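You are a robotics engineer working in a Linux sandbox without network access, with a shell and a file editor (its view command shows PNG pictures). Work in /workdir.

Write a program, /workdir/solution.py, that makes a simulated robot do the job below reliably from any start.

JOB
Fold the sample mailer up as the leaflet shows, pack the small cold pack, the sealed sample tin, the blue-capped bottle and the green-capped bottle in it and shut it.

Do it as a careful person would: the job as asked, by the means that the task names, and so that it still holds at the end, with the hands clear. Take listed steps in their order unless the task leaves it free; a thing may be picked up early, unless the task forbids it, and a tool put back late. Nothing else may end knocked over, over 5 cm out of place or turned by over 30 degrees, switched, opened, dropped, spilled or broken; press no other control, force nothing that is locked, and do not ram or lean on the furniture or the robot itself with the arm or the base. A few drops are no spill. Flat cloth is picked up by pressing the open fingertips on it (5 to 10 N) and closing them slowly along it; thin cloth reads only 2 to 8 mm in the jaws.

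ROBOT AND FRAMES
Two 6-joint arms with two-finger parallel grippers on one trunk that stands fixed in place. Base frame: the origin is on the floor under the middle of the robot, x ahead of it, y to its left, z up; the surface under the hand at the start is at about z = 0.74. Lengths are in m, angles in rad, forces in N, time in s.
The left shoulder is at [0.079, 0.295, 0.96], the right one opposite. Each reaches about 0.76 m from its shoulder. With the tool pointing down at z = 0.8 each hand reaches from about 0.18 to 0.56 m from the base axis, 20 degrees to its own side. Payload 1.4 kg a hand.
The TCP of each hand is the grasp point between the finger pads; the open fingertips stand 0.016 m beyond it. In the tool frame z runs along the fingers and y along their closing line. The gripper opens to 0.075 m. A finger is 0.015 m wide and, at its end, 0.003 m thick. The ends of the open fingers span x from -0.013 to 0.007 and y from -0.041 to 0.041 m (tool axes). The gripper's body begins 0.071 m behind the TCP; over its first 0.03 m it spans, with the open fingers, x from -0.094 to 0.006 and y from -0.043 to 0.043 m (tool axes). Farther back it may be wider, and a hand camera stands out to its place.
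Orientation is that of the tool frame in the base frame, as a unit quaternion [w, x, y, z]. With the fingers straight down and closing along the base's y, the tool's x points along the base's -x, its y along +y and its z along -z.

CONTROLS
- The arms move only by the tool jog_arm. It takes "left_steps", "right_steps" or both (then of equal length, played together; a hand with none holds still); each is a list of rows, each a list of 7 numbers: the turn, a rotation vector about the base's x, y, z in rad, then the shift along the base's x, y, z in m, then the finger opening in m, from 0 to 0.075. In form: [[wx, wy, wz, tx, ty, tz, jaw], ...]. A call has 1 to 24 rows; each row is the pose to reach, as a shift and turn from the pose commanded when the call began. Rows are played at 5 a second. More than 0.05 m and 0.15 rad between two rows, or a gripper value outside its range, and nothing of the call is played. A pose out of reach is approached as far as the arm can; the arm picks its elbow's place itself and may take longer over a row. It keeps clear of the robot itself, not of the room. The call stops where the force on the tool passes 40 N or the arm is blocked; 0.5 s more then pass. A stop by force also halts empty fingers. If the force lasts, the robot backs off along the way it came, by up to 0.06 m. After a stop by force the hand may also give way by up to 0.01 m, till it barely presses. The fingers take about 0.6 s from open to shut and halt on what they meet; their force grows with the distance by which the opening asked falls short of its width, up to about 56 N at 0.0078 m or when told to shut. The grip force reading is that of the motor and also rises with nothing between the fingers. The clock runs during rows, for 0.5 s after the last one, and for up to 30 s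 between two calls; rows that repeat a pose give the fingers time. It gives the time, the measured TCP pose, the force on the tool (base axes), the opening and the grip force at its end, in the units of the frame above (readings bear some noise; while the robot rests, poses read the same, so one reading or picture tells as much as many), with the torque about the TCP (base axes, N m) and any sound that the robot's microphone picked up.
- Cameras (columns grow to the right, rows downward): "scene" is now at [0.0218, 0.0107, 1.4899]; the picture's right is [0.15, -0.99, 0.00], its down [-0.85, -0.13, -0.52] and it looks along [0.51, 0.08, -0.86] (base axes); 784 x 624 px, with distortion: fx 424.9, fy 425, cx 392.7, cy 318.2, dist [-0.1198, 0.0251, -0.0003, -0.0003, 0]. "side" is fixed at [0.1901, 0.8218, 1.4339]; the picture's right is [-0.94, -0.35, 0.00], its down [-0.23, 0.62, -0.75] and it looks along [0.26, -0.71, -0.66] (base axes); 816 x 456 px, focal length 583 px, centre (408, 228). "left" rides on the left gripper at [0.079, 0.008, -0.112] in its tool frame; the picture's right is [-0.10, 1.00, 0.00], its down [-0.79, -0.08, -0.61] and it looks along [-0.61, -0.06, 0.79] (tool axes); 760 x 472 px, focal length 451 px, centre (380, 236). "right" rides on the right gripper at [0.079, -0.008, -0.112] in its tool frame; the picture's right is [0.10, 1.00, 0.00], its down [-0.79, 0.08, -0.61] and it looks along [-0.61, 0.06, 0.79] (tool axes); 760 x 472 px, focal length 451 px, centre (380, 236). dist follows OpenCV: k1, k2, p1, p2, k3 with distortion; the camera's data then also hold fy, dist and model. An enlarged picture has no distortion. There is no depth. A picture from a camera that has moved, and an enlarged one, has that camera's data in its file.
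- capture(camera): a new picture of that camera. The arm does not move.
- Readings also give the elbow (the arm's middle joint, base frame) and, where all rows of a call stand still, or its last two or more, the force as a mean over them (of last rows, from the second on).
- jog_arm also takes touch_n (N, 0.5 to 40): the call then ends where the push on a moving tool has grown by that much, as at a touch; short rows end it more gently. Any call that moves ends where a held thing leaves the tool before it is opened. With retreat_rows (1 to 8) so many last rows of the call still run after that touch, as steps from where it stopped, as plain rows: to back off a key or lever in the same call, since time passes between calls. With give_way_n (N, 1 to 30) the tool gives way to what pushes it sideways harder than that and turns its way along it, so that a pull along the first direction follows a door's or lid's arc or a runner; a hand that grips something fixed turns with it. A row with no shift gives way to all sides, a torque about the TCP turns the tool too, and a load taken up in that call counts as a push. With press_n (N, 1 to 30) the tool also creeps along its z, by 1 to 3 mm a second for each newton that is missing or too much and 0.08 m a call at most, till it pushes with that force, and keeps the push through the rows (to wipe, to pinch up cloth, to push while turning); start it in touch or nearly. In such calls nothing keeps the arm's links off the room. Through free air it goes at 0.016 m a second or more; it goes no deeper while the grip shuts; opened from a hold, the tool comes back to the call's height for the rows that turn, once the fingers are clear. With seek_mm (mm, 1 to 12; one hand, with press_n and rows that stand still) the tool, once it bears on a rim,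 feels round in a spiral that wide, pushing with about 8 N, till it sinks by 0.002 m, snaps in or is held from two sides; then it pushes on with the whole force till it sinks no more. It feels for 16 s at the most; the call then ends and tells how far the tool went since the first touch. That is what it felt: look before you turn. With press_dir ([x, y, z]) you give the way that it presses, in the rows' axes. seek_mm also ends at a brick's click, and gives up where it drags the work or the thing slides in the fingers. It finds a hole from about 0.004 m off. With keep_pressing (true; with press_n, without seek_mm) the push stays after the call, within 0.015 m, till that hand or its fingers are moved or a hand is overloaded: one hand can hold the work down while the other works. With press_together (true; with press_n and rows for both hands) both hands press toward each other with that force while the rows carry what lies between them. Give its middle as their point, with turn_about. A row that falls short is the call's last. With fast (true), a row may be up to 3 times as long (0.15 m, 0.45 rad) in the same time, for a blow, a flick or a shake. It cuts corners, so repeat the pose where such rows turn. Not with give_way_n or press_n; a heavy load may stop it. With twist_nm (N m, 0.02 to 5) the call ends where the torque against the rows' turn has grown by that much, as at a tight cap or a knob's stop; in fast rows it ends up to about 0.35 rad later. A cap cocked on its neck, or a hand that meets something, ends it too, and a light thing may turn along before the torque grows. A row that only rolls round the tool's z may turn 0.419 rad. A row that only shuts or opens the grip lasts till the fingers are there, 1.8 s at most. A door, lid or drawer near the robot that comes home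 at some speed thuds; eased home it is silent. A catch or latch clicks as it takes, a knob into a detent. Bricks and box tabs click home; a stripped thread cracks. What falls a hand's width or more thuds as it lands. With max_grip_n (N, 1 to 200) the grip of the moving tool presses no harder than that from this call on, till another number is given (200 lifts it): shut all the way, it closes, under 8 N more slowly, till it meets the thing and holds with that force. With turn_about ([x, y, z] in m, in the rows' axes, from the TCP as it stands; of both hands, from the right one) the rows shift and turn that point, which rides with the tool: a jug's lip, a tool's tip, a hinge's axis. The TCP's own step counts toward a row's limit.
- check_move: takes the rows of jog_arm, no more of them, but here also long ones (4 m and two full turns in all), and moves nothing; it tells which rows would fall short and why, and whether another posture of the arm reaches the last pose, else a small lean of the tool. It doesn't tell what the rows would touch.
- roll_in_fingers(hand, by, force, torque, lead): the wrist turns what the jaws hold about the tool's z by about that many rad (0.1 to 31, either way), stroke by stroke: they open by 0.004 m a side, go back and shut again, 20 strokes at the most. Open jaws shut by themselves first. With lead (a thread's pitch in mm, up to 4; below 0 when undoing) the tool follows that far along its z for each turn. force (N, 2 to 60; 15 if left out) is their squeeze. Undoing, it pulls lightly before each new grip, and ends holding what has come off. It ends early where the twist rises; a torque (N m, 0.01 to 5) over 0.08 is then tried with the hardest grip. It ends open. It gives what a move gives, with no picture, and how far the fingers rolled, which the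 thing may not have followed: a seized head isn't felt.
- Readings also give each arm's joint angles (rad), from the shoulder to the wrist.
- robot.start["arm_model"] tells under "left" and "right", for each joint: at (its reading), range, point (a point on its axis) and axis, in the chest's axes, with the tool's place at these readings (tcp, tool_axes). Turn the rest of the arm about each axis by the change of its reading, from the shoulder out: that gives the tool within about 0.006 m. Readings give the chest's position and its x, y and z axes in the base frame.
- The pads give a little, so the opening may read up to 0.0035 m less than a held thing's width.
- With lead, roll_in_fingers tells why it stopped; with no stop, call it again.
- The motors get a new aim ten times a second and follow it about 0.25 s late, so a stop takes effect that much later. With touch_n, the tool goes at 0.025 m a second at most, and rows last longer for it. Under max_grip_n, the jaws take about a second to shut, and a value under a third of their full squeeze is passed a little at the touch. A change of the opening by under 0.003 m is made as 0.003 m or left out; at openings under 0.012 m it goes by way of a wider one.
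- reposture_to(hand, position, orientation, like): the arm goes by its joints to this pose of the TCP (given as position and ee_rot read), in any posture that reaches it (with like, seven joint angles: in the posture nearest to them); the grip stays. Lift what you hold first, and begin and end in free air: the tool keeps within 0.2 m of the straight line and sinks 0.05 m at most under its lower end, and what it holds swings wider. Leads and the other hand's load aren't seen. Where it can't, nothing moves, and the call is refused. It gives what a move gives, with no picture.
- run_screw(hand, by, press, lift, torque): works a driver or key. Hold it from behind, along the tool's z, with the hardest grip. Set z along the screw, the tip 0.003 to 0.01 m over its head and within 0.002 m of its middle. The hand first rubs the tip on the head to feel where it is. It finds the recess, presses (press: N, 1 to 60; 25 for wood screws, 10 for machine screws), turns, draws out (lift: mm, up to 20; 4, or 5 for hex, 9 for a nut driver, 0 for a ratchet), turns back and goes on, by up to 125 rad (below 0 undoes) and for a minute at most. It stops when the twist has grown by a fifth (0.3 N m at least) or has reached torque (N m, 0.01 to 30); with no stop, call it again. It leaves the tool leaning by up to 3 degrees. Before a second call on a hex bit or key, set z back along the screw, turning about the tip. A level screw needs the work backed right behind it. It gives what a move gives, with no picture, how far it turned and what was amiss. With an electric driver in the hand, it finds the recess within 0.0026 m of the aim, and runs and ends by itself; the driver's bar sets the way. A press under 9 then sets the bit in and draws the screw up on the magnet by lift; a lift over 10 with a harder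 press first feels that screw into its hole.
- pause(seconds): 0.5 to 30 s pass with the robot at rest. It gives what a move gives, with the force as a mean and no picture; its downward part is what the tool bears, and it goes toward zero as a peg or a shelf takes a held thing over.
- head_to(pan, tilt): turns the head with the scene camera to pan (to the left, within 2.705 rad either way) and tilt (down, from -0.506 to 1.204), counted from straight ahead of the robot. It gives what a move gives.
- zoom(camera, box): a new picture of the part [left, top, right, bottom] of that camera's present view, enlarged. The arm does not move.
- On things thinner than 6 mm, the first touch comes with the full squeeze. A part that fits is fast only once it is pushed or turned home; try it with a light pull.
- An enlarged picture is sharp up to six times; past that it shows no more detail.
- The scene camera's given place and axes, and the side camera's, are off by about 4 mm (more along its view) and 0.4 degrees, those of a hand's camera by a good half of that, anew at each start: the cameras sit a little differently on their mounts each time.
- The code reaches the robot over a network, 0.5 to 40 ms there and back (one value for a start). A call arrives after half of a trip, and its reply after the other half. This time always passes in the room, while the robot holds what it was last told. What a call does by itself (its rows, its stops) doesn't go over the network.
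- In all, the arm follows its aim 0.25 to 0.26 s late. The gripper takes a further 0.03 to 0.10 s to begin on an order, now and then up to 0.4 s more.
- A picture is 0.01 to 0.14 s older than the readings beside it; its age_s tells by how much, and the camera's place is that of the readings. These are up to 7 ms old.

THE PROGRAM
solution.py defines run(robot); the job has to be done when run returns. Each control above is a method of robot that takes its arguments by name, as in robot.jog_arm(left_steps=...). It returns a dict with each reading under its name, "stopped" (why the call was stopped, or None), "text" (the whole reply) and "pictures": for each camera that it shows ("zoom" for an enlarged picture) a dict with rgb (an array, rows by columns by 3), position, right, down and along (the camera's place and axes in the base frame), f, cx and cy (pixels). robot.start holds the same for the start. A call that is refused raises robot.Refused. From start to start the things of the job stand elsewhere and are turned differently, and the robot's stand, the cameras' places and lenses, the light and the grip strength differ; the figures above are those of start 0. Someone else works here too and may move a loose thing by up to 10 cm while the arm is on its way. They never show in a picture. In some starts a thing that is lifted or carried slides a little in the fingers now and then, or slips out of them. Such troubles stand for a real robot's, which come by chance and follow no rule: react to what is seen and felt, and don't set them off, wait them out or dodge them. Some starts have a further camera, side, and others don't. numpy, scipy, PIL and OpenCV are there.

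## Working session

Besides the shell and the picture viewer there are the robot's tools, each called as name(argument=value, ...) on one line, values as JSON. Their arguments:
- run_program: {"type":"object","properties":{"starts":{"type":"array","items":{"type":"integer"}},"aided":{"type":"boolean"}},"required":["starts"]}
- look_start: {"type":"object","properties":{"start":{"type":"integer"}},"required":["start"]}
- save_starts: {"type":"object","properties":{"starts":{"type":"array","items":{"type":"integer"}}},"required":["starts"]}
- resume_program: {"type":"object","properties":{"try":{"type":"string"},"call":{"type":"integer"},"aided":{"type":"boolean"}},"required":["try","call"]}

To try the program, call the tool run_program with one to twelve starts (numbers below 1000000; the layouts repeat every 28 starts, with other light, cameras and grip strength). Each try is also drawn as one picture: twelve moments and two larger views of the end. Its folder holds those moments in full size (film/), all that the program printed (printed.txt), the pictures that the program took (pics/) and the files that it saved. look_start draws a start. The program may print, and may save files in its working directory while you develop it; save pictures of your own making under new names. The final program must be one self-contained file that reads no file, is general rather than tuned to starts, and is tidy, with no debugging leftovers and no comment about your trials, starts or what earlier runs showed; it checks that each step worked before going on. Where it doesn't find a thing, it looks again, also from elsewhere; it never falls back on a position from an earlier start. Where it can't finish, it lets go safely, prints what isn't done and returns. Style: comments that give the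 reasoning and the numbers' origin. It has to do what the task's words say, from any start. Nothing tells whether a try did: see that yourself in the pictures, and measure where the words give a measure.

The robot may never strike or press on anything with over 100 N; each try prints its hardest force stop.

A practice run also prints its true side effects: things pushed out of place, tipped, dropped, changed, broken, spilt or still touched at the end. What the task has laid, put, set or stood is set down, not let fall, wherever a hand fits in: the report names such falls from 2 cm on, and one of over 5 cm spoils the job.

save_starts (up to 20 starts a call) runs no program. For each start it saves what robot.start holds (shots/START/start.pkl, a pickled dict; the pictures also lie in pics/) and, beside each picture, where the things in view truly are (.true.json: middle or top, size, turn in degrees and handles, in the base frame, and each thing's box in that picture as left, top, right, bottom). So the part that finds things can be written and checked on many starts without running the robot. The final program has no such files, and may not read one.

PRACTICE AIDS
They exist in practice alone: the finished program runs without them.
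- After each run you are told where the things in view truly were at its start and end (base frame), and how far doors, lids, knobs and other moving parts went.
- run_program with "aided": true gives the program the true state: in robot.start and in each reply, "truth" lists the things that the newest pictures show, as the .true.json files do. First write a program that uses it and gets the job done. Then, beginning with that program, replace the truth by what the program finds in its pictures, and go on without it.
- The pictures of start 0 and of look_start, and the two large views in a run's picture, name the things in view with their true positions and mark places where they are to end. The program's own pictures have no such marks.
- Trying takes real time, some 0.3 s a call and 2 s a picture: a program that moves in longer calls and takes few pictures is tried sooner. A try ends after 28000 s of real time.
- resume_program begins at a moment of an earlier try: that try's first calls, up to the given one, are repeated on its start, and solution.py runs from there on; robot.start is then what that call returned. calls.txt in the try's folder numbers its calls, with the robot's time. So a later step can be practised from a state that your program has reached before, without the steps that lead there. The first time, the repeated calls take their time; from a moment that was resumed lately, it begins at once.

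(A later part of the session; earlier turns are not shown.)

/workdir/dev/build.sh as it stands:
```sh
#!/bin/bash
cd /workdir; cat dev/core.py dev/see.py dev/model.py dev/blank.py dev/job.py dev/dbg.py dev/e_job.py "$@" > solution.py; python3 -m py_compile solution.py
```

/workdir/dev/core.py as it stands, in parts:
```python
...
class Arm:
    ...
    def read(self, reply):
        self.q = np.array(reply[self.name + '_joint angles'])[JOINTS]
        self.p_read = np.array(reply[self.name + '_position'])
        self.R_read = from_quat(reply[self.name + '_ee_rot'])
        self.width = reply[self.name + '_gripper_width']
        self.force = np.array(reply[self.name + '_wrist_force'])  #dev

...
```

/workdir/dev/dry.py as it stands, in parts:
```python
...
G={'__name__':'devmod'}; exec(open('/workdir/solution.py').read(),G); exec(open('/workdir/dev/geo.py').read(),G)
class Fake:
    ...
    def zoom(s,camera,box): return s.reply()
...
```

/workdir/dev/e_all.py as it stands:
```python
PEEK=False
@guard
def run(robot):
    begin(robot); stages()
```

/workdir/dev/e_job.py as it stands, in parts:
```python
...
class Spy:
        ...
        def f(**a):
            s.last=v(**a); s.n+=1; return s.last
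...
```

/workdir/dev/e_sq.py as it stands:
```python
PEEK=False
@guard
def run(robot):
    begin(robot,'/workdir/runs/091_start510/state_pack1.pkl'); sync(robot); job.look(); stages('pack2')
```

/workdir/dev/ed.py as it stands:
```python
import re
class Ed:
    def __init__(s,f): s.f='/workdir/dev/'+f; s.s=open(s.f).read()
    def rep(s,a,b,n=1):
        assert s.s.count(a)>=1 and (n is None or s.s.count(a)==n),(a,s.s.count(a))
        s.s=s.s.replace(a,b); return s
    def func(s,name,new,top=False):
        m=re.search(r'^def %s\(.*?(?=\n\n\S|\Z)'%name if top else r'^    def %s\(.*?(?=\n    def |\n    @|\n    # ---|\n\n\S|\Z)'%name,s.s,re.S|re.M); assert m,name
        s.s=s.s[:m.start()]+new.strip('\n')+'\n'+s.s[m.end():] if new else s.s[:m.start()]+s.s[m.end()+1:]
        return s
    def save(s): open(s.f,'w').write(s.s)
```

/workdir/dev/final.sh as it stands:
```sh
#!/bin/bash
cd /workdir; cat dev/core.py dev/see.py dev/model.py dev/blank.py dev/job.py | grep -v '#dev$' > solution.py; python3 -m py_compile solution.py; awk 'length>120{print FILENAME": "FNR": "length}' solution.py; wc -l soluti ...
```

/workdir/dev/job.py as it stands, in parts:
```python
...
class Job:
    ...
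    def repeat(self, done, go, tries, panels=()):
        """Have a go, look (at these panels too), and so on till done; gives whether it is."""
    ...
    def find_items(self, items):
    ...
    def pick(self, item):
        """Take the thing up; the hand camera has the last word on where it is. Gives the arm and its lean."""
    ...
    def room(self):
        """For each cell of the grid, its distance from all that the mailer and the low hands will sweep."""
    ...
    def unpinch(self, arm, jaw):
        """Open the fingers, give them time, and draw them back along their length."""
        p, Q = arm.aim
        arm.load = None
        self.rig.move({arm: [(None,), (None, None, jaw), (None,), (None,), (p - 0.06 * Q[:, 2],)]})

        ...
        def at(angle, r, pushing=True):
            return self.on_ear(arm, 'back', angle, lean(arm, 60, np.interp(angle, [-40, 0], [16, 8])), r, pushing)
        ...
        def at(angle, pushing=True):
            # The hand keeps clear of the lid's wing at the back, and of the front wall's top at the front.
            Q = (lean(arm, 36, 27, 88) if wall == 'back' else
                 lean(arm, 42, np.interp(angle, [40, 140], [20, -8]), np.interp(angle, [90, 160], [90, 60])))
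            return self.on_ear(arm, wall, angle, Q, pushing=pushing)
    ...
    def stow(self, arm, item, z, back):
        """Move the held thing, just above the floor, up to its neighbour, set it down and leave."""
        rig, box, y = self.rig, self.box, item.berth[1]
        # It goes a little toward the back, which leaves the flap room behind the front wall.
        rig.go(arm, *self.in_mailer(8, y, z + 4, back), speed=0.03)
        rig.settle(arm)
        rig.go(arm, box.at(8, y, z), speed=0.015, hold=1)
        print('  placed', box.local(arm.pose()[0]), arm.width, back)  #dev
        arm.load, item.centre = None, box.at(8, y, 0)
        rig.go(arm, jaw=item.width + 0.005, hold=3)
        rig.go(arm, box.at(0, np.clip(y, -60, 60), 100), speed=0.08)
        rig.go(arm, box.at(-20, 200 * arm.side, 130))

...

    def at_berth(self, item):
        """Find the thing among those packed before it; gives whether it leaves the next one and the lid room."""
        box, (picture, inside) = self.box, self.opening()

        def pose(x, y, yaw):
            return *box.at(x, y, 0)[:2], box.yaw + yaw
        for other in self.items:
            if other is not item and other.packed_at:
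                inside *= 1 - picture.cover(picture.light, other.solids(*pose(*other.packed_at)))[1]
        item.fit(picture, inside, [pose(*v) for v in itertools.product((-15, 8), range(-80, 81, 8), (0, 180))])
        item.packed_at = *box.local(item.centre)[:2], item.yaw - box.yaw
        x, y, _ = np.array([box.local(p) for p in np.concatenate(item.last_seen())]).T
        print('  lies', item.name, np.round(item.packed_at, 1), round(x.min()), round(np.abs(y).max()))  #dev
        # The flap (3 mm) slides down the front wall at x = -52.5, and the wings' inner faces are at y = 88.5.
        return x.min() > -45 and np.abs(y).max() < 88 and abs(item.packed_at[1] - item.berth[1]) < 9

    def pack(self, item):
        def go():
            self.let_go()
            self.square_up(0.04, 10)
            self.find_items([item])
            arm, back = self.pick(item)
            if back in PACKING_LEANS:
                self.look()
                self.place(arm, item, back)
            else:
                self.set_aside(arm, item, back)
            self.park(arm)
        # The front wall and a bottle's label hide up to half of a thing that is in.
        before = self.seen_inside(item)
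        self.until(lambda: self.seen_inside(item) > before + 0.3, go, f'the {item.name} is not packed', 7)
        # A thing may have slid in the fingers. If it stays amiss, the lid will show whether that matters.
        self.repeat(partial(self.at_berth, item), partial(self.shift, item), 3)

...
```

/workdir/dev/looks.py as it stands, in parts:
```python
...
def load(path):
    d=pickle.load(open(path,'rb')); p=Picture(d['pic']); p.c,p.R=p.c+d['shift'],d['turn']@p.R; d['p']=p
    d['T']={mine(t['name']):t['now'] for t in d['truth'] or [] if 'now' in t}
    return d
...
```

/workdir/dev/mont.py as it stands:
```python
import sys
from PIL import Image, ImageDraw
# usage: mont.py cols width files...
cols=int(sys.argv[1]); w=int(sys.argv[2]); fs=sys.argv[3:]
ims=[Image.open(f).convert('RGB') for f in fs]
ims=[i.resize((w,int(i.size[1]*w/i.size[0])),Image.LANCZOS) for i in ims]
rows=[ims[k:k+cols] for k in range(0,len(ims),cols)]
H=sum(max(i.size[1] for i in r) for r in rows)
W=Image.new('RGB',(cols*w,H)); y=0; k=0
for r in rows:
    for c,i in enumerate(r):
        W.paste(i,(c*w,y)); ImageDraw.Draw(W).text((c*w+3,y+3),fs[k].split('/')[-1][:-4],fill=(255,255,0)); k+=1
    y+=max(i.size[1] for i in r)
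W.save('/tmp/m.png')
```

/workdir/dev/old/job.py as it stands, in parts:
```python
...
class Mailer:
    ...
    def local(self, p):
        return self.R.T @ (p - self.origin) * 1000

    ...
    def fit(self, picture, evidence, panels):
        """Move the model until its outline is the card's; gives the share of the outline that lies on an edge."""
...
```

resume_program(try="088_start510", call=545, aided=true)

```text
start 510: the program ran to its end; ended at 1566 s after 359 calls; force stops 0; side effects: none; picture: runs/092_start510/film.png
truly, at the start (base frame, m): sample mailer middle [0.485, -0.007, 0.741], turned 90.0 degrees; small cold pack middle [0.334, -0.455, 0.749], turned 20.0 degrees; sample mailer inside top [0.481, -0.007, 0.743], turned 90.0 degrees; sealed sample tin middle [0.367, -0.276, 0.751], turned 4.0 degrees; blue-capped bottle middle [0.342, 0.286, 0.753], turned 143.0 degrees; green-capped bottle middle [0.276, 0.156, 0.753], turned -105.0 degrees; sample mailer left back ear middle [0.401, -0.131, 0.741], turned to 0.0 degrees (shut 90.0, open 0.0); sample mailer left lid wing middle [0.315, -0.124, 0.741], turned to 0.0 degrees (shut 90.0, open 0.0); sample mailer left wall top middle [0.487, -0.178, 0.741], turned to 0.0 degrees (shut 90.0, open 0.0); sample mailer left outer wall middle [0.486, -0.143, 0.741], turned to -0.0 degrees (shut 90.0, open 0.0); sample mailer left inner wall middle [0.487, -0.214, 0.741], turned to 0.0 degrees (shut 90.0, open 0.0); sample mailer right lid wing middle [0.313, 0.108, 0.741], turned to 0.0 degrees (shut 90.0, open 0.0); sample mailer tuck flap middle [0.233, -0.009, 0.741], turned to -0.0 degrees (shut 90.0, open 0.0); sample mailer lid middle [0.314, -0.008, 0.741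], turned to -0.0 degrees (shut 90.0, open 0.0); sample mailer back wall middle [0.399, -0.007, 0.741], turned to -0.0 degrees (shut 90.0, open 0.0); sample mailer right back ear middle [0.399, 0.117, 0.741], turned to 0.0 degrees (shut 90.0, open 0.0)
truly, at the end (base frame, m): sample mailer middle [0.418, 0.005, 0.741], turned -88.0 degrees; small cold pack middle [0.421, -0.02, 0.752], turned -1.0 degrees; sample mailer inside top [0.422, 0.005, 0.743], turned -88.0 degrees; sealed sample tin middle [0.433, 0.031, 0.754], turned -4.0 degrees; blue-capped bottle middle [0.422, -0.063, 0.756], turned 179.0 degrees; green-capped bottle middle [0.424, 0.073, 0.756], turned 2.0 degrees; sample mailer left wall top middle [0.415, 0.105, 0.807], turned to 89.2 degrees (shut 90.0, open 0.0); sample mailer left front ear middle [0.385, 0.104, 0.773], turned to 89.5 degrees (shut 90.0, open 0.0); sample mailer right wall top middle [0.421, -0.095, 0.807], turned to 90.3 degrees (shut 90.0, open 0.0); sample mailer left outer wall middle [0.415, 0.108, 0.774], turned to 89.6 degrees (shut 90.0, open 0.0); sample mailer right front ear middle [0.391, -0.096, 0.773], turned to 89.5 degrees (shut 90.0, open 0.0); sample mailer left inner wall middle [0.415, 0.101, 0.775], turned to 90.2 degrees (shut 90.0, open 0.0); sample mailer left lid wing middle [0.417, 0.097, 0.78], turned to 89.1 degrees (shut 90.0, open 0.0); sample mailer right outer wall middle [0.421, -0.099, 0.774], turned to 89.6 degrees (shut 90.0, open 0.0)
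truly, parts that move: sample mailer left back ear turns from 90 (shut) to 0 (open) degrees: 0 at the start, 0 to 0 on the way, 0 at the end; sample mailer left lid wing turns from 90 (shut) to 0 (open) degrees: 0 at the start, 0 to 154.5 on the way, 89.1 at the end; sample mailer left wall top turns from 90 (shut) to 0 (open) degrees: 0 at the start, 0 to 90.3 on the way, 89.2 at the end; sample mailer left outer wall turns from 90 (shut) to 0 (open) degrees: -0 at the start, -0 to 89.6 on the way, 89.6 at the end; sample mailer left inner wall turns from 90 (shut) to 0 (open) degrees: 0 at the start, 0 to 90.2 on the way, 90.2 at the end; sample mailer right lid wing turns from 90 (shut) to 0 (open) degrees: 0 at the start, -0.9 to 153.8 on the way, 89.1 at the end; sample mailer tuck flap turns from 90 (shut) to 0 (open) degrees: -0 at the start, -0 to 121.3 on the way, 88.1 at the end; sample mailer lid turns from 90 (shut) to 0 (open) degrees: -0 at the start, -26.4 to 91.5 on the way, 91.5 at the end
DONE
```

```bash
cd /workdir; sed -n '1,/== flap/p' runs/092_start510/log.txt | cut -c1-150 | grep -vE "packed\?|score|fill" | head -60
```

```text
LOOK t993 [ 0.438 -0.213] -5.4 q0.99 err [3 0] 0.6 F=19/18 lid=-21/-20 | FW=89 RIW=89 RWT=91
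== pack2
LOOK t1014 [0.428 0.003] 0.6 q1.00 err [2 1] 0.6 F=19/nan lid=-21/nan | RWT=91
  found blue-capped bottle [ 1.5   -1.125  0.   ] 178 (-1, 28)
  picked 0.0255 [ 2.6646 -0.8711  3.1883]
LOOK t1030 [0.428 0.003] 0.6 q0.98 err [2 1] 0.6 F=19/18 lid=-21/-20 | FW=89
  lowered [  5.4203 -73.3589  23.9853] [  4.  -73.   20.7] 0.0255
  placed [  8.69   -69.7067  22.6132] 0.0255 28
LOOK t1054 [0.428 0.002] 0.7 q0.99 err [2 1] 0.7 F=19/nan lid=-21/nan | RWT=91
  lies blue-capped bottle [  5.7 -65.5  -2.2] -32 79
CHECKPOINT pack2 time 1053.5
== pack3
  found green-capped bottle [3.    0.375 0.   ] 9 (9, 28)
  picked 0.0255 [ 3.1205 -0.2442  2.4886]
LOOK t1072 [0.428 0.002] 0.7 q0.99 err [2 1] 0.7 F=19/18 lid=-21/-20 | FW=89
  lowered [ 4.6801 73.2935 38.7643] [ 4.  73.  24.7] 0.0255
  lowered [ 7.3348 75.6139 38.4535] [ 4.  77.  24.7] 0.0255
RETREAT
LOOK t1108 [0.428 0.003] 0.7 q0.98 err [2 1] 0.7 F=19/nan lid=-21/nan | RWT=91
  found green-capped bottle [ 3.75  -1.125  0.   ] 9 (9, 28)
  picked 0.0255 [-1.8674  0.2824 -2.7615]
LOOK t1126 [0.428 0.003] 0.7 q0.98 err [2 1] 0.7 F=19/18 lid=-21/-20 | FW=89
  lowered [ 4.8909 71.3205 33.75  ] [ 4.  73.  24.7] 0.0255
  lowered [ 5.8706 75.0011 33.7872] [ 4.  77.  24.7] 0.0255
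RETREAT
LOOK t1160 [0.428 0.004] 0.7 q0.99 err [2 1] 0.7 F=19/nan lid=-21/nan | RWT=91
  found green-capped bottle [2.25 0.   0.  ] 9 (9, 28)
  picked 0.0255 [ 2.1906 -0.3487  2.5479]
LOOK t1177 [0.428 0.003] 0.7 q0.98 err [2 0] 0.7 F=19/18 lid=-21/-20 | FW=89
  lowered [ 6.2697 72.7819 38.6645] [ 4.  73.  24.7] 0.0255
  lowered [ 7.8872 76.1744 39.0509] [ 4.  77.  24.7] 0.0255
RETREAT
LOOK t1209 [0.428 0.005] 0.7 q0.99 err [2 1] 0.7 F=19/nan lid=-21/nan | RWT=91
  found green-capped bottle [4.875 0.    0.   ] 9 (9, 28)
  picked 0.0255 [ 0.4709  0.9941 -1.2978]
LOOK t1226 [0.428 0.005] 0.6 q0.99 err [2 1] 0.6 F=19/18 lid=-21/-20 | FW=89
  lowered [ 3.3543 71.6574 35.0744] [ 4.  73.  24.7] 0.0255
  lowered [ 5.8951 76.0726 35.2265] [ 4.  77.  24.7] 0.0255
RETREAT
LOOK t1262 [0.428 0.005] 0.6 q0.99 err [2 1] 0.6 F=19/nan lid=-21/nan | RWT=91
  found green-capped bottle [3.375 0.    0.   ] 10 (10, 28)
  picked 0.0255 [-1.6961 -0.7313 -2.831 ]
LOOK t1278 [0.428 0.005] 0.7 q1.00 err [2 1] 0.7 F=19/18 lid=-21/-20 | FW=89
  lowered [ 5.2837 71.9686 34.1808] [ 4.  73.  24.7] 0.0255
  lowered [ 5.8813 76.6856 34.0186] [ 4.  77.  24.7] 0.0255
RETREAT
LOOK t1314 [0.428 0.005] 0.6 q0.99 err [2 1] 0.6 F=19/nan lid=-21/nan | RWT=91
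  found green-capped bottle [1.125 0.    0.   ] 9 (9, 28)
  picked 0.0255 [-0.9138 -1.1998 -3.4427]
LOOK t1329 [0.428 0.005] 0.6 q0.99 err [2 1] 0.6 F=19/18 lid=-21/-20 | FW=89
  lowered [ 4.2832 74.0947 34.1288] [ 4.  73.  24.7] 0.0255
  lowered [ 4.2871 79.0315 29.0074] [ 4.  77.  24.7] 0.0255
  placed [ 7.9114 67.1637 26.933 ] 0.0255 28
LOOK t1358 [0.428 0.005] 0.5 q0.99 err [2 0] 0.5 F=19/nan lid=-21/nan | RWT=91
  lies green-capped bottle [  7.6  68.3 180.8] -30 81
CHECKPOINT pack3 time 1358.1
== flap
```

```bash
cd /workdir; python3 - <<'E'
import glob,json,subprocess
n=lambda f:int(f.split('/')[-1].split('_')[0])
fs=sorted(glob.glob('runs/092_start510/pics/*zoom.json'),key=n)
fs=[f[:-4]+'png' for f in fs if json.load(open(f))['f']>2150]
subprocess.run(['python3','dev/mont.py','4','330']+[fs[i] for i in (0,4,7,11)])
E
```

```text
(no output)
```

View /tmp/m.png

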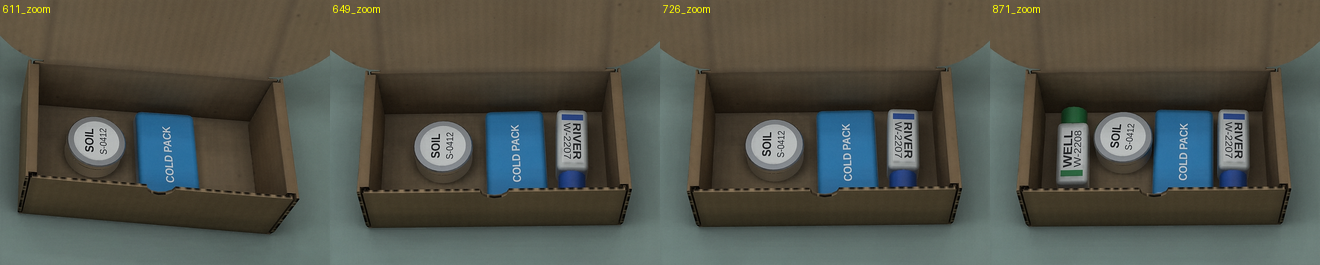

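```bash
cd /workdir; python3 - <<'E'
import sys; sys.path.insert(0,'dev')
from ed import Ed
e=Ed('job.py')
e.rep('''    def at_berth(self, item):
        """Find the thing among those packed before it; gives whether it leaves the next one and the lid room."""
''','''    def find_inside(self, item):
        """Find a thing among the other packed ones; gives the x and the y of its corners."""
''')
e.rep('''        # The flap (3 mm) slides down the front wall''','''        return x, y

    def at_berth(self, item):
        """Whether a packed thing lies where it should, and leaves the lid room."""
        x, y = self.find_inside(item)
        # The flap (3 mm) slides down the front wall''')
e.rep('''    def pack(self, item):
''','''    def out_of_way(self, packed, item):
        """Whether a packed thing leaves the next one room to be lowered."""
        y, half = self.find_inside(packed)[1], 500 * item.width + 1
        return not y.min() - half < item.berth[0] < y.max() + half

    def pack(self, item):
''')
e.rep('''            self.find_items([item])
            arm, back = self.pick(item)
''','''            for packed in self.items[:self.items.index(item)]:
                self.repeat(partial(self.out_of_way, packed, item), partial(self.shift, packed), 2)
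            self.find_items([item])
            arm, back = self.pick(item)
''')
e.save()
E
grep -n "width" dev/see.py; grep -n "class Item" -A95 dev/see.py
```

```text
138:    for k, (_, _, width, _, _) in enumerate(stats):
139:        if k and width * CELL > 0.25:
155:    length, width and height, and its parts (hue, outline, heights of bottom and top). All these are in mm.
169:        length, self.width, self.height = np.array(size) / 1000
170:        self.round = length == self.width
195:        print('  score', self.name, self.width, round(float(best[0]), 2))  #dev
150:class Item:
151-    """A thing to pack, and where it was last seen; its x runs along it, toward a bottle's cap.
152-
153-    berth: the y in the mailer at which it is lowered, the y at which it is set down, and how much higher the
154-    fingers stay there to clear its neighbour. postures: for each way in which it comes to rest, flat first, its
155-    length, width and height, and its parts (hue, outline, heights of bottom and top). All these are in mm.
156-    """
157-
158-    def __init__(self, name, berth, *postures):
159-        self.name, self.berth, self.postures = name, berth, postures
160-        self.assume(postures[0])
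161-        self.grip_z = 0.45 * self.height    # the fingertips go just below the middle
162-        self.centre, self.yaw = None, 0
163-        self.source = None                  # the pose at which it was last taken
164-        self.balked = []                    # the grasps in which the arm has been stopped
165-        self.packed_at = None               # where it lies in the mailer
166-
167-    def assume(self, posture):
168-        size, self.parts = posture
169-        length, self.width, self.height = np.array(size) / 1000
170-        self.round = length == self.width
171-
172-    def solids(self, x, y, yaw, top_only=()):
173-        """The corners of its parts at this pose; of the parts of the hues top_only, just those of their tops."""
174-        return [np.array([(*p, z) for p in outline for z in (heights[1:] if hue in top_only else heights)])
175-                @ rz(yaw).T / 1000 + [x, y, TABLE] for hue, outline, heights in self.parts]
176-
177-    def last_seen(self):
178-        return [] if self.centre is None else self.solids(*self.centre[:2], self.yaw)
179-
180-    def find(self, picture, backdrop, others):
181-        """Search the table, outside the others' solids, for a patch of the thing's hues with none around it."""
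182-        on_mat = (picture.behind(backdrop) == MAT) & (picture.cover(picture.light, others)[1] == 0)
183-        tops = [picture.from_above(picture.maps[hue] * on_mat, TABLE + 0.8 * self.height) for hue, _, _ in self.parts]
184-        own = np.clip(sum(tops), 0, 1)
185-        # Nearer than x = 0.22 or off the mat, white is the robot's own arm.
186-        allowed = (GRID[..., 0] > 0.22) & (backdrop != FLOOR)
187-        best = 0, None
188-        for yaw in range(0, 1 if self.round else 180 * len(self.parts), 15):
189-            masks = [stencil([outline], yaw, 61) for _, outline, _ in self.parts]
190-            ring = cv2.dilate(sum(masks), np.ones((17, 17))) - cv2.dilate(sum(masks), np.ones((11, 11)))
191-            shares = [mean_under(top, mask) for top, mask in zip(tops, masks)]
192-            score = (np.prod(shares, 0).clip(0) ** (1 / len(shares)) - 2 * mean_under(own, ring)) * allowed
193-            if score.max() > best[0]:
194-                best = score.max(), [*GRID.reshape(-1, 2)[score.argmax()], yaw]
195-        print('  score', self.name, self.width, round(float(best[0]), 2))  #dev
196-        # More is asked of the round tin, as a white bottle fills half of its outline too.
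197-        return best[0] > (0.6 if self.round else 0.4) and self.fit(picture, on_mat, [best[1]])
198-
199-    def fit(self, picture, within, poses):
200-        """Move the outline from the best of these poses on to its hues within a mask; gives whether it is there.
201-
202-        Mat or card under the outline count against it, except on white sides, which take on their colour in the shade.
203-        """
204-        own = np.clip(sum(picture.maps[hue] for hue, _, _ in self.parts), 0, 1) * within
205-        other = (picture.maps['mat'] + picture.maps['card']) * within
206-
207-        def score(v):
208-            return picture.cover(own, self.solids(*v))[0] - picture.cover(other, self.solids(*v, ['white']))[0]
209-        best, pose = climb(score, max(poses, key=score), [0.003, 0.003, 0 if self.round else 6], 4)
210-        area = picture.cover(own, self.solids(*pose))[1].sum()
211-        self.fill = best / max(area, 1); print('  fill', self.name, round(self.fill, 2))  #dev
212-        if best <= 0.2 * area:
213-            return False
214-        self.centre, self.yaw = np.array([*pose[:2], TABLE]), pose[2]
215-        return True
216-
217-
218-def things_to_pack():
219-    """In the order of the job. They lie in one row on the floor: bottle, cold pack, tin, bottle.
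220-
221-    The row is 162 mm long, which leaves the lid's wings 13 mm at each side wall. A thing is lowered with a finger's
222-    room beside it and then moved up to its neighbour; the finger between tin and cold pack shifts the pack by 5 mm.
223-    """
224-    def bottle(hue):
225-        return (74, 26, 26), [('white', rectangle(-37, 22, 12.5), (1, 25)), (hue, rectangle(22, 37, 9.5), (3.5, 22.5))]
226-    # A tin that slips out of the fingers may come to stand on its rim, and fits under the lid like that too.
227-    # Its metal mirrors the mat, except where it faces up: on the rim, that is a band 38 mm long.
228-    return [Item('cold pack', (-24, -24, 0), ((85, 50, 18), [('cyan', rectangle(-42, 42, 24.5), (1, 17))])),
229-            Item('sample tin', (35, 29, 0), ((50, 50, 22), [('white', circle(24), (20, 22))]),
230-                 ((50, 22, 50), [('white', rectangle(-19, 19, 11), (8, 45))])),
231-            Item('blue-capped bottle', (-73, -68, 6), bottle('blue')),
232-            Item('green-capped bottle', (73, 68, 10), bottle('green'))]
```

```bash
cd /workdir; python3 - <<'E'
import sys; sys.path.insert(0,'dev')
from ed import Ed
e=Ed('job.py')
e.rep('''        item.fit(picture, inside, [pose(*v) for v in itertools.product((-15, 8), range(-80, 81, 8), (0, 180))])
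        item.packed_at = *box.local(item.centre)[:2], item.yaw - box.yaw
''','''        # If its outline doesn't fit anywhere, it is taken to lie at its berth.
        item.centre, item.yaw = box.at(8, item.berth[1], 0), box.yaw
        item.fit(picture, inside, [pose(*v) for v in itertools.product((-15, 8), range(-80, 81, 8), (0, 180))])
        item.packed_at = *box.local(item.centre)[:2], item.yaw - box.yaw
''')
e.rep('''        arm.load, item.centre = None, box.at(8, y, 0)
''','''        arm.load = None
''')
e.save()
E
dev/build.sh dev/e_all.py; python3 dev/dry.py 2>&1 | grep -E "miss|FAILED|DONE|Error" | tail; sed -i "s/stages('pack2')/stages('pack2','pack3')/" dev/e_sq.py; dev/build.sh dev/e_sq.py
```

```text
FAILED the cold pack is not packed
FAILED the cold pack is not packed
```

resume_program(try="088_start510", call=545, aided=true)

```text
start 510: the program ran to its end; ended at 1127 s after 108 calls; force stops 0; side effects: none; picture: runs/093_start510/film.png
truly, at the start (base frame, m): sample mailer middle [0.485, -0.007, 0.741], turned 90.0 degrees; small cold pack middle [0.334, -0.455, 0.749], turned 20.0 degrees; sample mailer inside top [0.481, -0.007, 0.743], turned 90.0 degrees; sealed sample tin middle [0.367, -0.276, 0.751], turned 4.0 degrees; blue-capped bottle middle [0.342, 0.286, 0.753], turned 143.0 degrees; green-capped bottle middle [0.276, 0.156, 0.753], turned -105.0 degrees; sample mailer left back ear middle [0.401, -0.131, 0.741], turned to 0.0 degrees (shut 90.0, open 0.0); sample mailer left lid wing middle [0.315, -0.124, 0.741], turned to 0.0 degrees (shut 90.0, open 0.0); sample mailer left wall top middle [0.487, -0.178, 0.741], turned to 0.0 degrees (shut 90.0, open 0.0); sample mailer left outer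 wall middle [0.486, -0.143, 0.741], turned to -0.0 degrees (shut 90.0, open 0.0); sample mailer left inner wall middle [0.487, -0.214, 0.741], turned to 0.0 degrees (shut 90.0, open 0.0); sample mailer right lid wing middle [0.313, 0.108, 0.741], turned to 0.0 degrees (shut 90.0, open 0.0); sample mailer tuck flap middle [0.233, -0.009, 0.741], turned to -0.0 degrees (shut 90.0, open 0.0); sample mailer lid middle [0.314, -0.008, 0.741], turned to -0.0 degrees (shut 90.0, open 0.0); sample mailer back wall middle [0.399, -0.007, 0.741], turned to -0.0 degrees (shut 90.0, open 0.0); sample mailer right back ear middle [0.399, 0.117, 0.741], turned to 0.0 degrees (shut 90.0, open 0.0)
truly, at the end (base frame, m): sample mailer middle [0.425, 0.0, 0.741], turned -90.0 degrees; small cold pack middle [0.428, -0.031, 0.752], turned 0.0 degrees; sample mailer inside top [0.429, 0.0, 0.743], turned -90.0 degrees; sealed sample tin middle [0.438, 0.023, 0.754], turned 2.0 degrees; blue-capped bottle middle [0.428, -0.069, 0.756], turned 180.0 degrees; green-capped bottle middle [0.433, 0.068, 0.756], turned -2.0 degrees; sample mailer left lid wing middle [0.497, 0.116, 0.856], turned to 0.3 degrees (shut 90.0, open 0.0); sample mailer left wall top middle [0.424, 0.1, 0.807], turned to 89.4 degrees (shut 90.0, open 0.0); sample mailer right lid wing middle [0.498, -0.116, 0.856], turned to -0.9 degrees (shut 90.0, open 0.0); sample mailer right wall top middle [0.425, -0.1, 0.806], turned to 90.7 degrees (shut 90.0, open 0.0); sample mailer left front ear middle [0.394, 0.1, 0.773], turned to 89.5 degrees (shut 90.0, open 0.0); sample mailer right front ear middle [0.395, -0.1, 0.773], turned to 89.5 degrees (shut 90.0, open 0.0); sample mailer left outer wall middle [0.424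, 0.104, 0.774], turned to 89.6 degrees (shut 90.0, open 0.0); sample mailer right outer wall middle [0.425, -0.104, 0.774], turned to 89.6 degrees (shut 90.0, open 0.0)
truly, parts that move: sample mailer left back ear turns from 90 (shut) to 0 (open) degrees: 0 at the start, 0 to 89.5 on the way, 89.5 at the end; sample mailer left lid wing turns from 90 (shut) to 0 (open) degrees: 0 at the start, 0 to 0.3 on the way, 0.3 at the end; sample mailer left wall top turns from 90 (shut) to 0 (open) degrees: 0 at the start, 0 to 89.4 on the way, 89.4 at the end; sample mailer left outer wall turns from 90 (shut) to 0 (open) degrees: -0 at the start, -0 to 89.6 on the way, 89.6 at the end; sample mailer left inner wall turns from 90 (shut) to 0 (open) degrees: 0 at the start, 0 to 90 on the way, 90 at the end; sample mailer right lid wing turns from 90 (shut) to 0 (open) degrees: 0 at the start, -0.9 to 0 on the way, -0.9 at the end; sample mailer tuck flap turns from 90 (shut) to 0 (open) degrees: -0 at the start, -0 to 17.8 on the way, 17.8 at the end; sample mailer lid turns from 90 (shut) to 0 (open) degrees: -0 at the start, -20.1 to -0 on the way, -20.1 at the end
DONE
```

```bash
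cd /workdir; cat runs/093_start510/log.txt | cut -c1-130 | grep -vE "packed\?|score|fill|LOOK"; grep -n "seen_inside\|at_berth\|centre\|shift\|find_items" dev/dry.py dev/e_job.py
```

```text
== pack2
  lies cold pack [  3.1 -18.9   0.8] -39 44
  lies sample tin [ 9.1 42.2  0. ] -15 66
  found blue-capped bottle [ 1.125 -1.125  0.   ] 178 (-1, 28)
  picked 0.0255 [4.3463 0.5413 1.2003]
  lowered [  2.5397 -69.8245  19.8354] [  4.  -73.   20.7] 0.0255
  placed [  7.1446 -67.2138  19.4427] 0.0255 28
  lies blue-capped bottle [  5.  -66.2   0. ] -32 79
CHECKPOINT pack2 time 1056.7
== pack3
  lies cold pack [  3.1 -18.9   0.8] -39 44
  lies sample tin [ 9.1 42.2  0. ] -15 66
  regrasp [ 6.0339 44.1568 11.759 ] [ 9.149  42.2379 12.9   ] 0.0486
  placed [10.2469 25.3518 14.8483] 0.0486 24
  lies sample tin [14.8 26.6  0. ] -9 51
  lies blue-capped bottle [  3.5 -69.7 179.2] -34 83
  found green-capped bottle [3. 0. 0.] 9 (9, 28)
  picked 0.0255 [-3.9214 -0.7225 -4.1187]
  lowered [ 3.625  74.4612 24.361 ] [ 4.  73.  24.7] 0.0255
  placed [ 7.7781 69.1789 24.6406] 0.0255 28
  lies green-capped bottle [  8.3  69.  177.8] -29 82
CHECKPOINT pack3 time 1126.7
DONE
dev/dry.py:61:    if s.centre is None: t=[x for k,x in T.items() if s.name in k][0]; s.centre=np.array([*t['centre'][:2],0.74]); s.yaw=t['yaw']
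dev/dry.py:63:G['Item'].find=G['Item'].fit=find; G['Job'].at_berth=lambda s,i: True; G['Picture'].behind=(lambda f: lambda s,b: f(s,b) if hasattr(s,'light') else 0)(G['Picture'].behind)
dev/dry.py:67:G['Job'].seen_inside=lambda s,i: float(np.linalg.norm(i.centre-s.box.origin)<0.1); G['Mailer'].printed_angle=lambda s,p: 91 if s.angles['lid']>80 else None
dev/e_job.py:32:    err=f"err {((box.origin[:2]-m[0]['centre'][:2])*1000).round().astype(int)} {(box.yaw-m[0]['yaw']-90+180)%360-180:.1f}" if m else ''
dev/e_job.py:35:    pickle.dump(dict(pic=r['pictures']['zoom'],shift=self.head_shift,turn=self.head_turn,backdrop=self.backdrop.astype(np.int8),before=before,after=(box.origin,box.yaw,dict(box.angles)),panels=panels,truth=r.get('truth'),q=[a.q for a in self.rig.arms]),open(f'look_{self.nlook:02d}.pkl','wb'))
```

```bash
cd /workdir; python3 - <<'E'
s=open('dev/dry.py').read()
s=s.replace("G['Job'].seen_inside=lambda s,i: float(np.linalg.norm(i.centre-s.box.origin)<0.1);","G['Job'].out_of_way=lambda s,a,b: True; G['Job'].stow=(lambda f: lambda s,a,i,*k: (f(s,a,i,*k),setattr(i,'centre',s.box.origin)))(G['Job'].stow); G['Job'].seen_inside=lambda s,i: float(np.linalg.norm(i.centre-s.box.origin)<0.1);")
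open('dev/dry.py','w').write(s)
E
dev/build.sh dev/e_all.py; python3 dev/dry.py 2>&1 | grep -E "miss|FAILED|DONE|Error" | tail -4
```

```text
DONE
DONE
```

run_program(starts=[700,701,702,703,704,705,706,707,708,709,710,711], aided=true)

```text
start 700: the program ran to its end; ended at 1151 s after 610 calls; force stops 0; side effects: none; picture: runs/094_start700/film.png
truly, at the start (base frame, m): sample mailer middle [0.434, 0.024, 0.741], turned -102.0 degrees; small cold pack middle [0.553, -0.292, 0.749], turned -42.0 degrees; sample mailer inside top [0.438, 0.023, 0.743], turned -102.0 degrees; sealed sample tin middle [0.346, -0.294, 0.751], turned 144.0 degrees; blue-capped bottle middle [0.389, 0.423, 0.753], turned -12.0 degrees; green-capped bottle middle [0.626, 0.329, 0.753], turned -111.0 degrees; sample mailer left front ear middle [0.377, 0.163, 0.741], turned to -0.0 degrees (shut 90.0, open 0.0); sample mailer right front ear middle [0.324, -0.079, 0.741], turned to -0.0 degrees (shut 90.0, open 0.0); sample mailer left wall top middle [0.47, 0.192, 0.741], turned to 0.0 degrees (shut 90.0, open 0.0); sample mailer left outer wall middle [0.463, 0.157, 0.741], turned to -0.0 degrees (shut 90.0, open 0.0); sample mailer left inner wall middle [0.478, 0.226, 0.741], turned to 0.0 degrees (shut 90.0, open 0.0); sample mailer front wall middle [0.35, 0.042, 0.741], turned to 0.0 degrees (shut 90.0, open 0.0); sample mailer right outer wall middle [0.405, -0.109, 0.741], turned to -0.0 degrees (shut 90.0, open 0.0); sample mailer right wall top middle [0.397, -0.144, 0.741], turned to 0.0 degrees (shut 90.0, open 0.0); sample mailer right inner wall middle [0.39, -0.179, 0.741], turned to 0.0 degrees (shut 90.0, open 0.0); sample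 mailer left back ear middle [0.543, 0.127, 0.741], turned to 0.0 degrees (shut 90.0, open 0.0)
truly, at the end (base frame, m): sample mailer middle [0.432, 0.001, 0.741], turned -89.0 degrees; small cold pack middle [0.438, -0.024, 0.752], turned -1.0 degrees; sample mailer inside top [0.436, 0.001, 0.743], turned -89.0 degrees; sealed sample tin middle [0.441, 0.026, 0.754], turned 142.0 degrees; green-capped bottle middle [0.444, 0.072, 0.756], turned -179.0 degrees; sample mailer left wall top middle [0.431, 0.101, 0.807], turned to 89.6 degrees (shut 90.0, open 0.0); sample mailer right wall top middle [0.434, -0.1, 0.807], turned to 90.1 degrees (shut 90.0, open 0.0); sample mailer left front ear middle [0.4, 0.1, 0.773], turned to 89.5 degrees (shut 90.0, open 0.0); sample mailer right front ear middle [0.404, -0.1, 0.773], turned to 89.5 degrees (shut 90.0, open 0.0); sample mailer left outer wall middle [0.431, 0.104, 0.774], turned to 89.6 degrees (shut 90.0, open 0.0); sample mailer right outer wall middle [0.434, -0.103, 0.774], turned to 89.6 degrees (shut 90.0, open 0.0)
truly, parts that move: sample mailer left front ear turns from 90 (shut) to 0 (open) degrees: -0 at the start, -73.5 to 143.2 on the way, 89.5 at the end; sample mailer right front ear turns from 90 (shut) to 0 (open) degrees: -0 at the start, -73.5 to 145.7 on the way, 89.5 at the end; sample mailer left wall top turns from 90 (shut) to 0 (open) degrees: 0 at the start, 0 to 99.1 on the way, 89.6 at the end; sample mailer left outer wall turns from 90 (shut) to 0 (open) degrees: -0 at the start, -0.4 to 90.4 on the way, 89.6 at the end; sample mailer left inner wall turns from 90 (shut) to 0 (open) degrees: 0 at the start, 0 to 107.7 on the way, 89.8 at the end; sample mailer front wall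 turns from 90 (shut) to 0 (open) degrees: 0 at the start, 0 to 159.7 on the way, 89.4 at the end; sample mailer right outer wall turns from 90 (shut) to 0 (open) degrees: -0 at the start, -0 to 90.4 on the way, 89.6 at the end; sample mailer right wall top turns from 90 (shut) to 0 (open) degrees: 0 at the start, 0 to 99.5 on the way, 90.1 at the end
DONE

start 701: the program ran to its end; ended at 1265 s after 688 calls; force stops 2, the hardest at 40 N; side effects: none; picture: runs/094_start701/film.png
truly, at the start (base frame, m): sample mailer middle [0.455, -0.02, 0.741], turned -78.0 degrees; small cold pack middle [0.636, -0.244, 0.749], turned -15.0 degrees; sample mailer inside top [0.459, -0.019, 0.743], turned -78.0 degrees; sealed sample tin middle [0.388, -0.308, 0.751], turned 74.0 degrees; blue-capped bottle middle [0.596, 0.249, 0.753], turned -27.0 degrees; green-capped bottle middle [0.435, 0.284, 0.753], turned 93.0 degrees; sample mailer left front ear middle [0.346, 0.084, 0.741], turned to -0.0 degrees (shut 90.0, open 0.0); sample mailer right front ear middle [0.397, -0.158, 0.741], turned to -0.0 degrees (shut 90.0, open 0.0); sample mailer front wall middle [0.37, -0.037, 0.741], turned to 0.0 degrees (shut 90.0, open 0.0); sample mailer left wall top middle [0.419, 0.149, 0.741], turned to 0.0 degrees (shut 90.0, open 0.0); sample mailer left outer wall middle [0.427, 0.113, 0.741], turned to -0.0 degrees (shut 90.0, open 0.0); sample mailer left inner wall middle [0.412, 0.183, 0.741], turned to 0.0 degrees (shut 90.0, open 0.0); sample mailer right outer wall middle [0.483, -0.153, 0.741], turned to -0.0 degrees (shut 90.0, open 0.0); sample mailer right wall top middle [0.49, -0.188, 0.741], turned to 0.0 degrees (shut 90.0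, open 0.0); sample mailer left back ear middle [0.512, 0.119, 0.741], turned to 0.0 degrees (shut 90.0, open 0.0); sample mailer right inner wall middle [0.498, -0.222, 0.741], turned to 0.0 degrees (shut 90.0, open 0.0)
truly, at the end (base frame, m): sample mailer middle [0.433, 0.0, 0.741], turned -88.0 degrees; small cold pack middle [0.443, -0.022, 0.752], turned 1.0 degrees; sample mailer inside top [0.437, 0.0, 0.743], turned -88.0 degrees; sealed sample tin middle [0.445, 0.029, 0.754], turned 74.0 degrees; blue-capped bottle middle [0.437, -0.063, 0.756], turned 1.0 degrees; green-capped bottle middle [0.441, 0.069, 0.756], turned -178.0 degrees; sample mailer right wall top middle [0.436, -0.1, 0.807], turned to 81.6 degrees (shut 90.0, open 0.0); sample mailer right front ear middle [0.405, -0.101, 0.773], turned to 89.5 degrees (shut 90.0, open 0.0); sample mailer left wall top middle [0.43, 0.1, 0.807], turned to 90.0 degrees (shut 90.0, open 0.0); sample mailer right outer wall middle [0.436, -0.104, 0.774], turned to 89.6 degrees (shut 90.0, open 0.0); sample mailer left front ear middle [0.399, 0.099, 0.773], turned to 89.5 degrees (shut 90.0, open 0.0); sample mailer right inner wall middle [0.436, -0.097, 0.776], turned to 97.7 degrees (shut 90.0, open 0.0); sample mailer left outer wall middle [0.43, 0.103, 0.774], turned to 89.6 degrees (shut 90.0, open 0.0); sample mailer right lid wing middle [0.437, -0.092, 0.78], turned to 89.3 degrees (shut 90.0, open 0.0)
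truly, parts that move: sample mailer left front ear turns from 90 (shut) to 0 (open) degrees: -0 at the start, -65.8 to 146.4 on the way, 89.5 at the end; sample mailer right front ear turns from 90 (shut) to 0 (open) degrees: -0 at the start, -65.8 to 144.2 on the way, 89.5 at the end; sample mailer front wall turns from 90 (shut) to 0 (open) degrees: 0 at the start, 0 to 157.3 on the way, 89.3 at the end; sample mailer left wall top turns from 90 (shut) to 0 (open) degrees: 0 at the start, -0.2 to 99.1 on the way, 90 at the end; sample mailer left outer wall turns from 90 (shut) to 0 (open) degrees: -0 at the start, -0.6 to 90.4 on the way, 89.6 at the end; sample mailer left inner wall turns from 90 (shut) to 0 (open) degrees: 0 at the start, -0.2 to 107.7 on the way, 89.3 at the end; sample mailer right outer wall turns from 90 (shut) to 0 (open) degrees: -0 at the start, -0 to 90.4 on the way, 89.6 at the end; sample mailer right wall top turns from 90 (shut) to 0 (open) degrees: 0 at the start, 0 to 99.6 on the way, 81.6 at the end
DONE

start 702: the program ran to its end; ended at 1244 s after 686 calls; force stops 0; side effects: none; picture: runs/094_start702/film.png
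truly, at the start (base frame, m): sample mailer middle [0.458, -0.065, 0.741], turned -96.0 degrees; small cold pack middle [0.618, -0.412, 0.749], turned 100.0 degrees; sample mailer inside top [0.462, -0.065, 0.743], turned -96.0 degrees; sealed sample tin middle [0.406, -0.503, 0.751], turned 153.0 degrees; blue-capped bottle middle [0.686, 0.111, 0.753], turned -26.0 degrees; green-capped bottle middle [0.55, 0.234, 0.753], turned 36.0 degrees; sample mailer right front ear middle [0.36, -0.179, 0.741], turned to -0.0 degrees (shut 90.0, open 0.0); sample mailer right inner wall middle [0.436, -0.271, 0.741], turned to 0.0 degrees (shut 90.0, open 0.0); sample mailer right wall top middle [0.44, -0.236, 0.741], turned to 0.0 degrees (shut 90.0, open 0.0); sample mailer right outer wall middle [0.444, -0.2, 0.741], turned to -0.0 degrees (shut 90.0, open 0.0); sample mailer front wall middle [0.372, -0.056, 0.741], turned to 0.0 degrees (shut 90.0, open 0.0); sample mailer right back ear middle [0.53, -0.197, 0.741], turned to 0.0 degrees (shut 90.0, open 0.0); sample mailer left inner wall middle [0.48, 0.141, 0.741], turned to 0.0 degrees (shut 90.0, open 0.0); sample mailer back wall middle [0.544, -0.074, 0.741], turned to -0.0 degrees (shut 90.0, open 0.0); sample mailer right lid wing middle [0.616, -0.198, 0.741], turned to 0.0 degrees (shut 90.0, open 0.0); sample mailer left wall top middle [0.476, 0.106, 0.741], turned to 0.0 degrees (shut 90.0, open 0.0)
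truly, at the end (base frame, m): sample mailer middle [0.44, -0.003, 0.741], turned -87.0 degrees; small cold pack middle [0.448, -0.026, 0.752], turned 177.0 degrees; sample mailer inside top [0.444, -0.002, 0.743], turned -87.0 degrees; blue-capped bottle middle [0.447, -0.069, 0.756], turned 3.0 degrees; green-capped bottle middle [0.444, 0.067, 0.756], turned 2.0 degrees; sample mailer right wall top middle [0.445, -0.103, 0.807], turned to 90.0 degrees (shut 90.0, open 0.0); sample mailer right front ear middle [0.414, -0.104, 0.773], turned to 89.5 degrees (shut 90.0, open 0.0); sample mailer left wall top middle [0.434, 0.097, 0.807], turned to 90.1 degrees (shut 90.0, open 0.0); sample mailer right outer wall middle [0.445, -0.106, 0.774], turned to 89.6 degrees (shut 90.0, open 0.0); sample mailer left front ear middle [0.404, 0.096, 0.773], turned to 89.5 degrees (shut 90.0, open 0.0); sample mailer left outer wall middle [0.434, 0.101, 0.774], turned to 89.6 degrees (shut 90.0, open 0.0); sample mailer right inner wall middle [0.445, -0.099, 0.775], turned to 89.4 degrees (shut 90.0, open 0.0); sample mailer right lid wing middle [0.446, -0.095, 0.78], turned to 89.1 degrees (shut 90.0, open 0.0)
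truly, parts that move: sample mailer right front ear turns from 90 (shut) to 0 (open) degrees: -0 at the start, -73.7 to 143.7 on the way, 89.5 at the end; sample mailer right inner wall turns from 90 (shut) to 0 (open) degrees: 0 at the start, -0.1 to 108 on the way, 89.4 at the end; sample mailer right wall top turns from 90 (shut) to 0 (open) degrees: 0 at the start, 0 to 99.4 on the way, 90 at the end; sample mailer right outer wall turns from 90 (shut) to 0 (open) degrees: -0 at the start, -0 to 90.4 on the way, 89.6 at the end; sample mailer front wall turns from 90 (shut) to 0 (open) degrees: 0 at the start, 0 to 159.7 on the way, 89.4 at the end; sample mailer right back ear turns from 90 (shut) to 0 (open) degrees: 0 at the start, -71.4 to 144.7 on the way, 89.5 at the end; sample mailer left inner wall turns from 90 (shut) to 0 (open) degrees: 0 at the start, -0.1 to 99.1 on the way, 89.2 at the end; sample mailer back wall turns from 90 (shut) to 0 (open) degrees: -0 at the start, -0.1 to 159 on the way, 91 at the end
DONE

start 703: the program ran to its end; ended at 1194 s after 656 calls; force stops 0; side effects: none; picture: runs/094_start703/film.png
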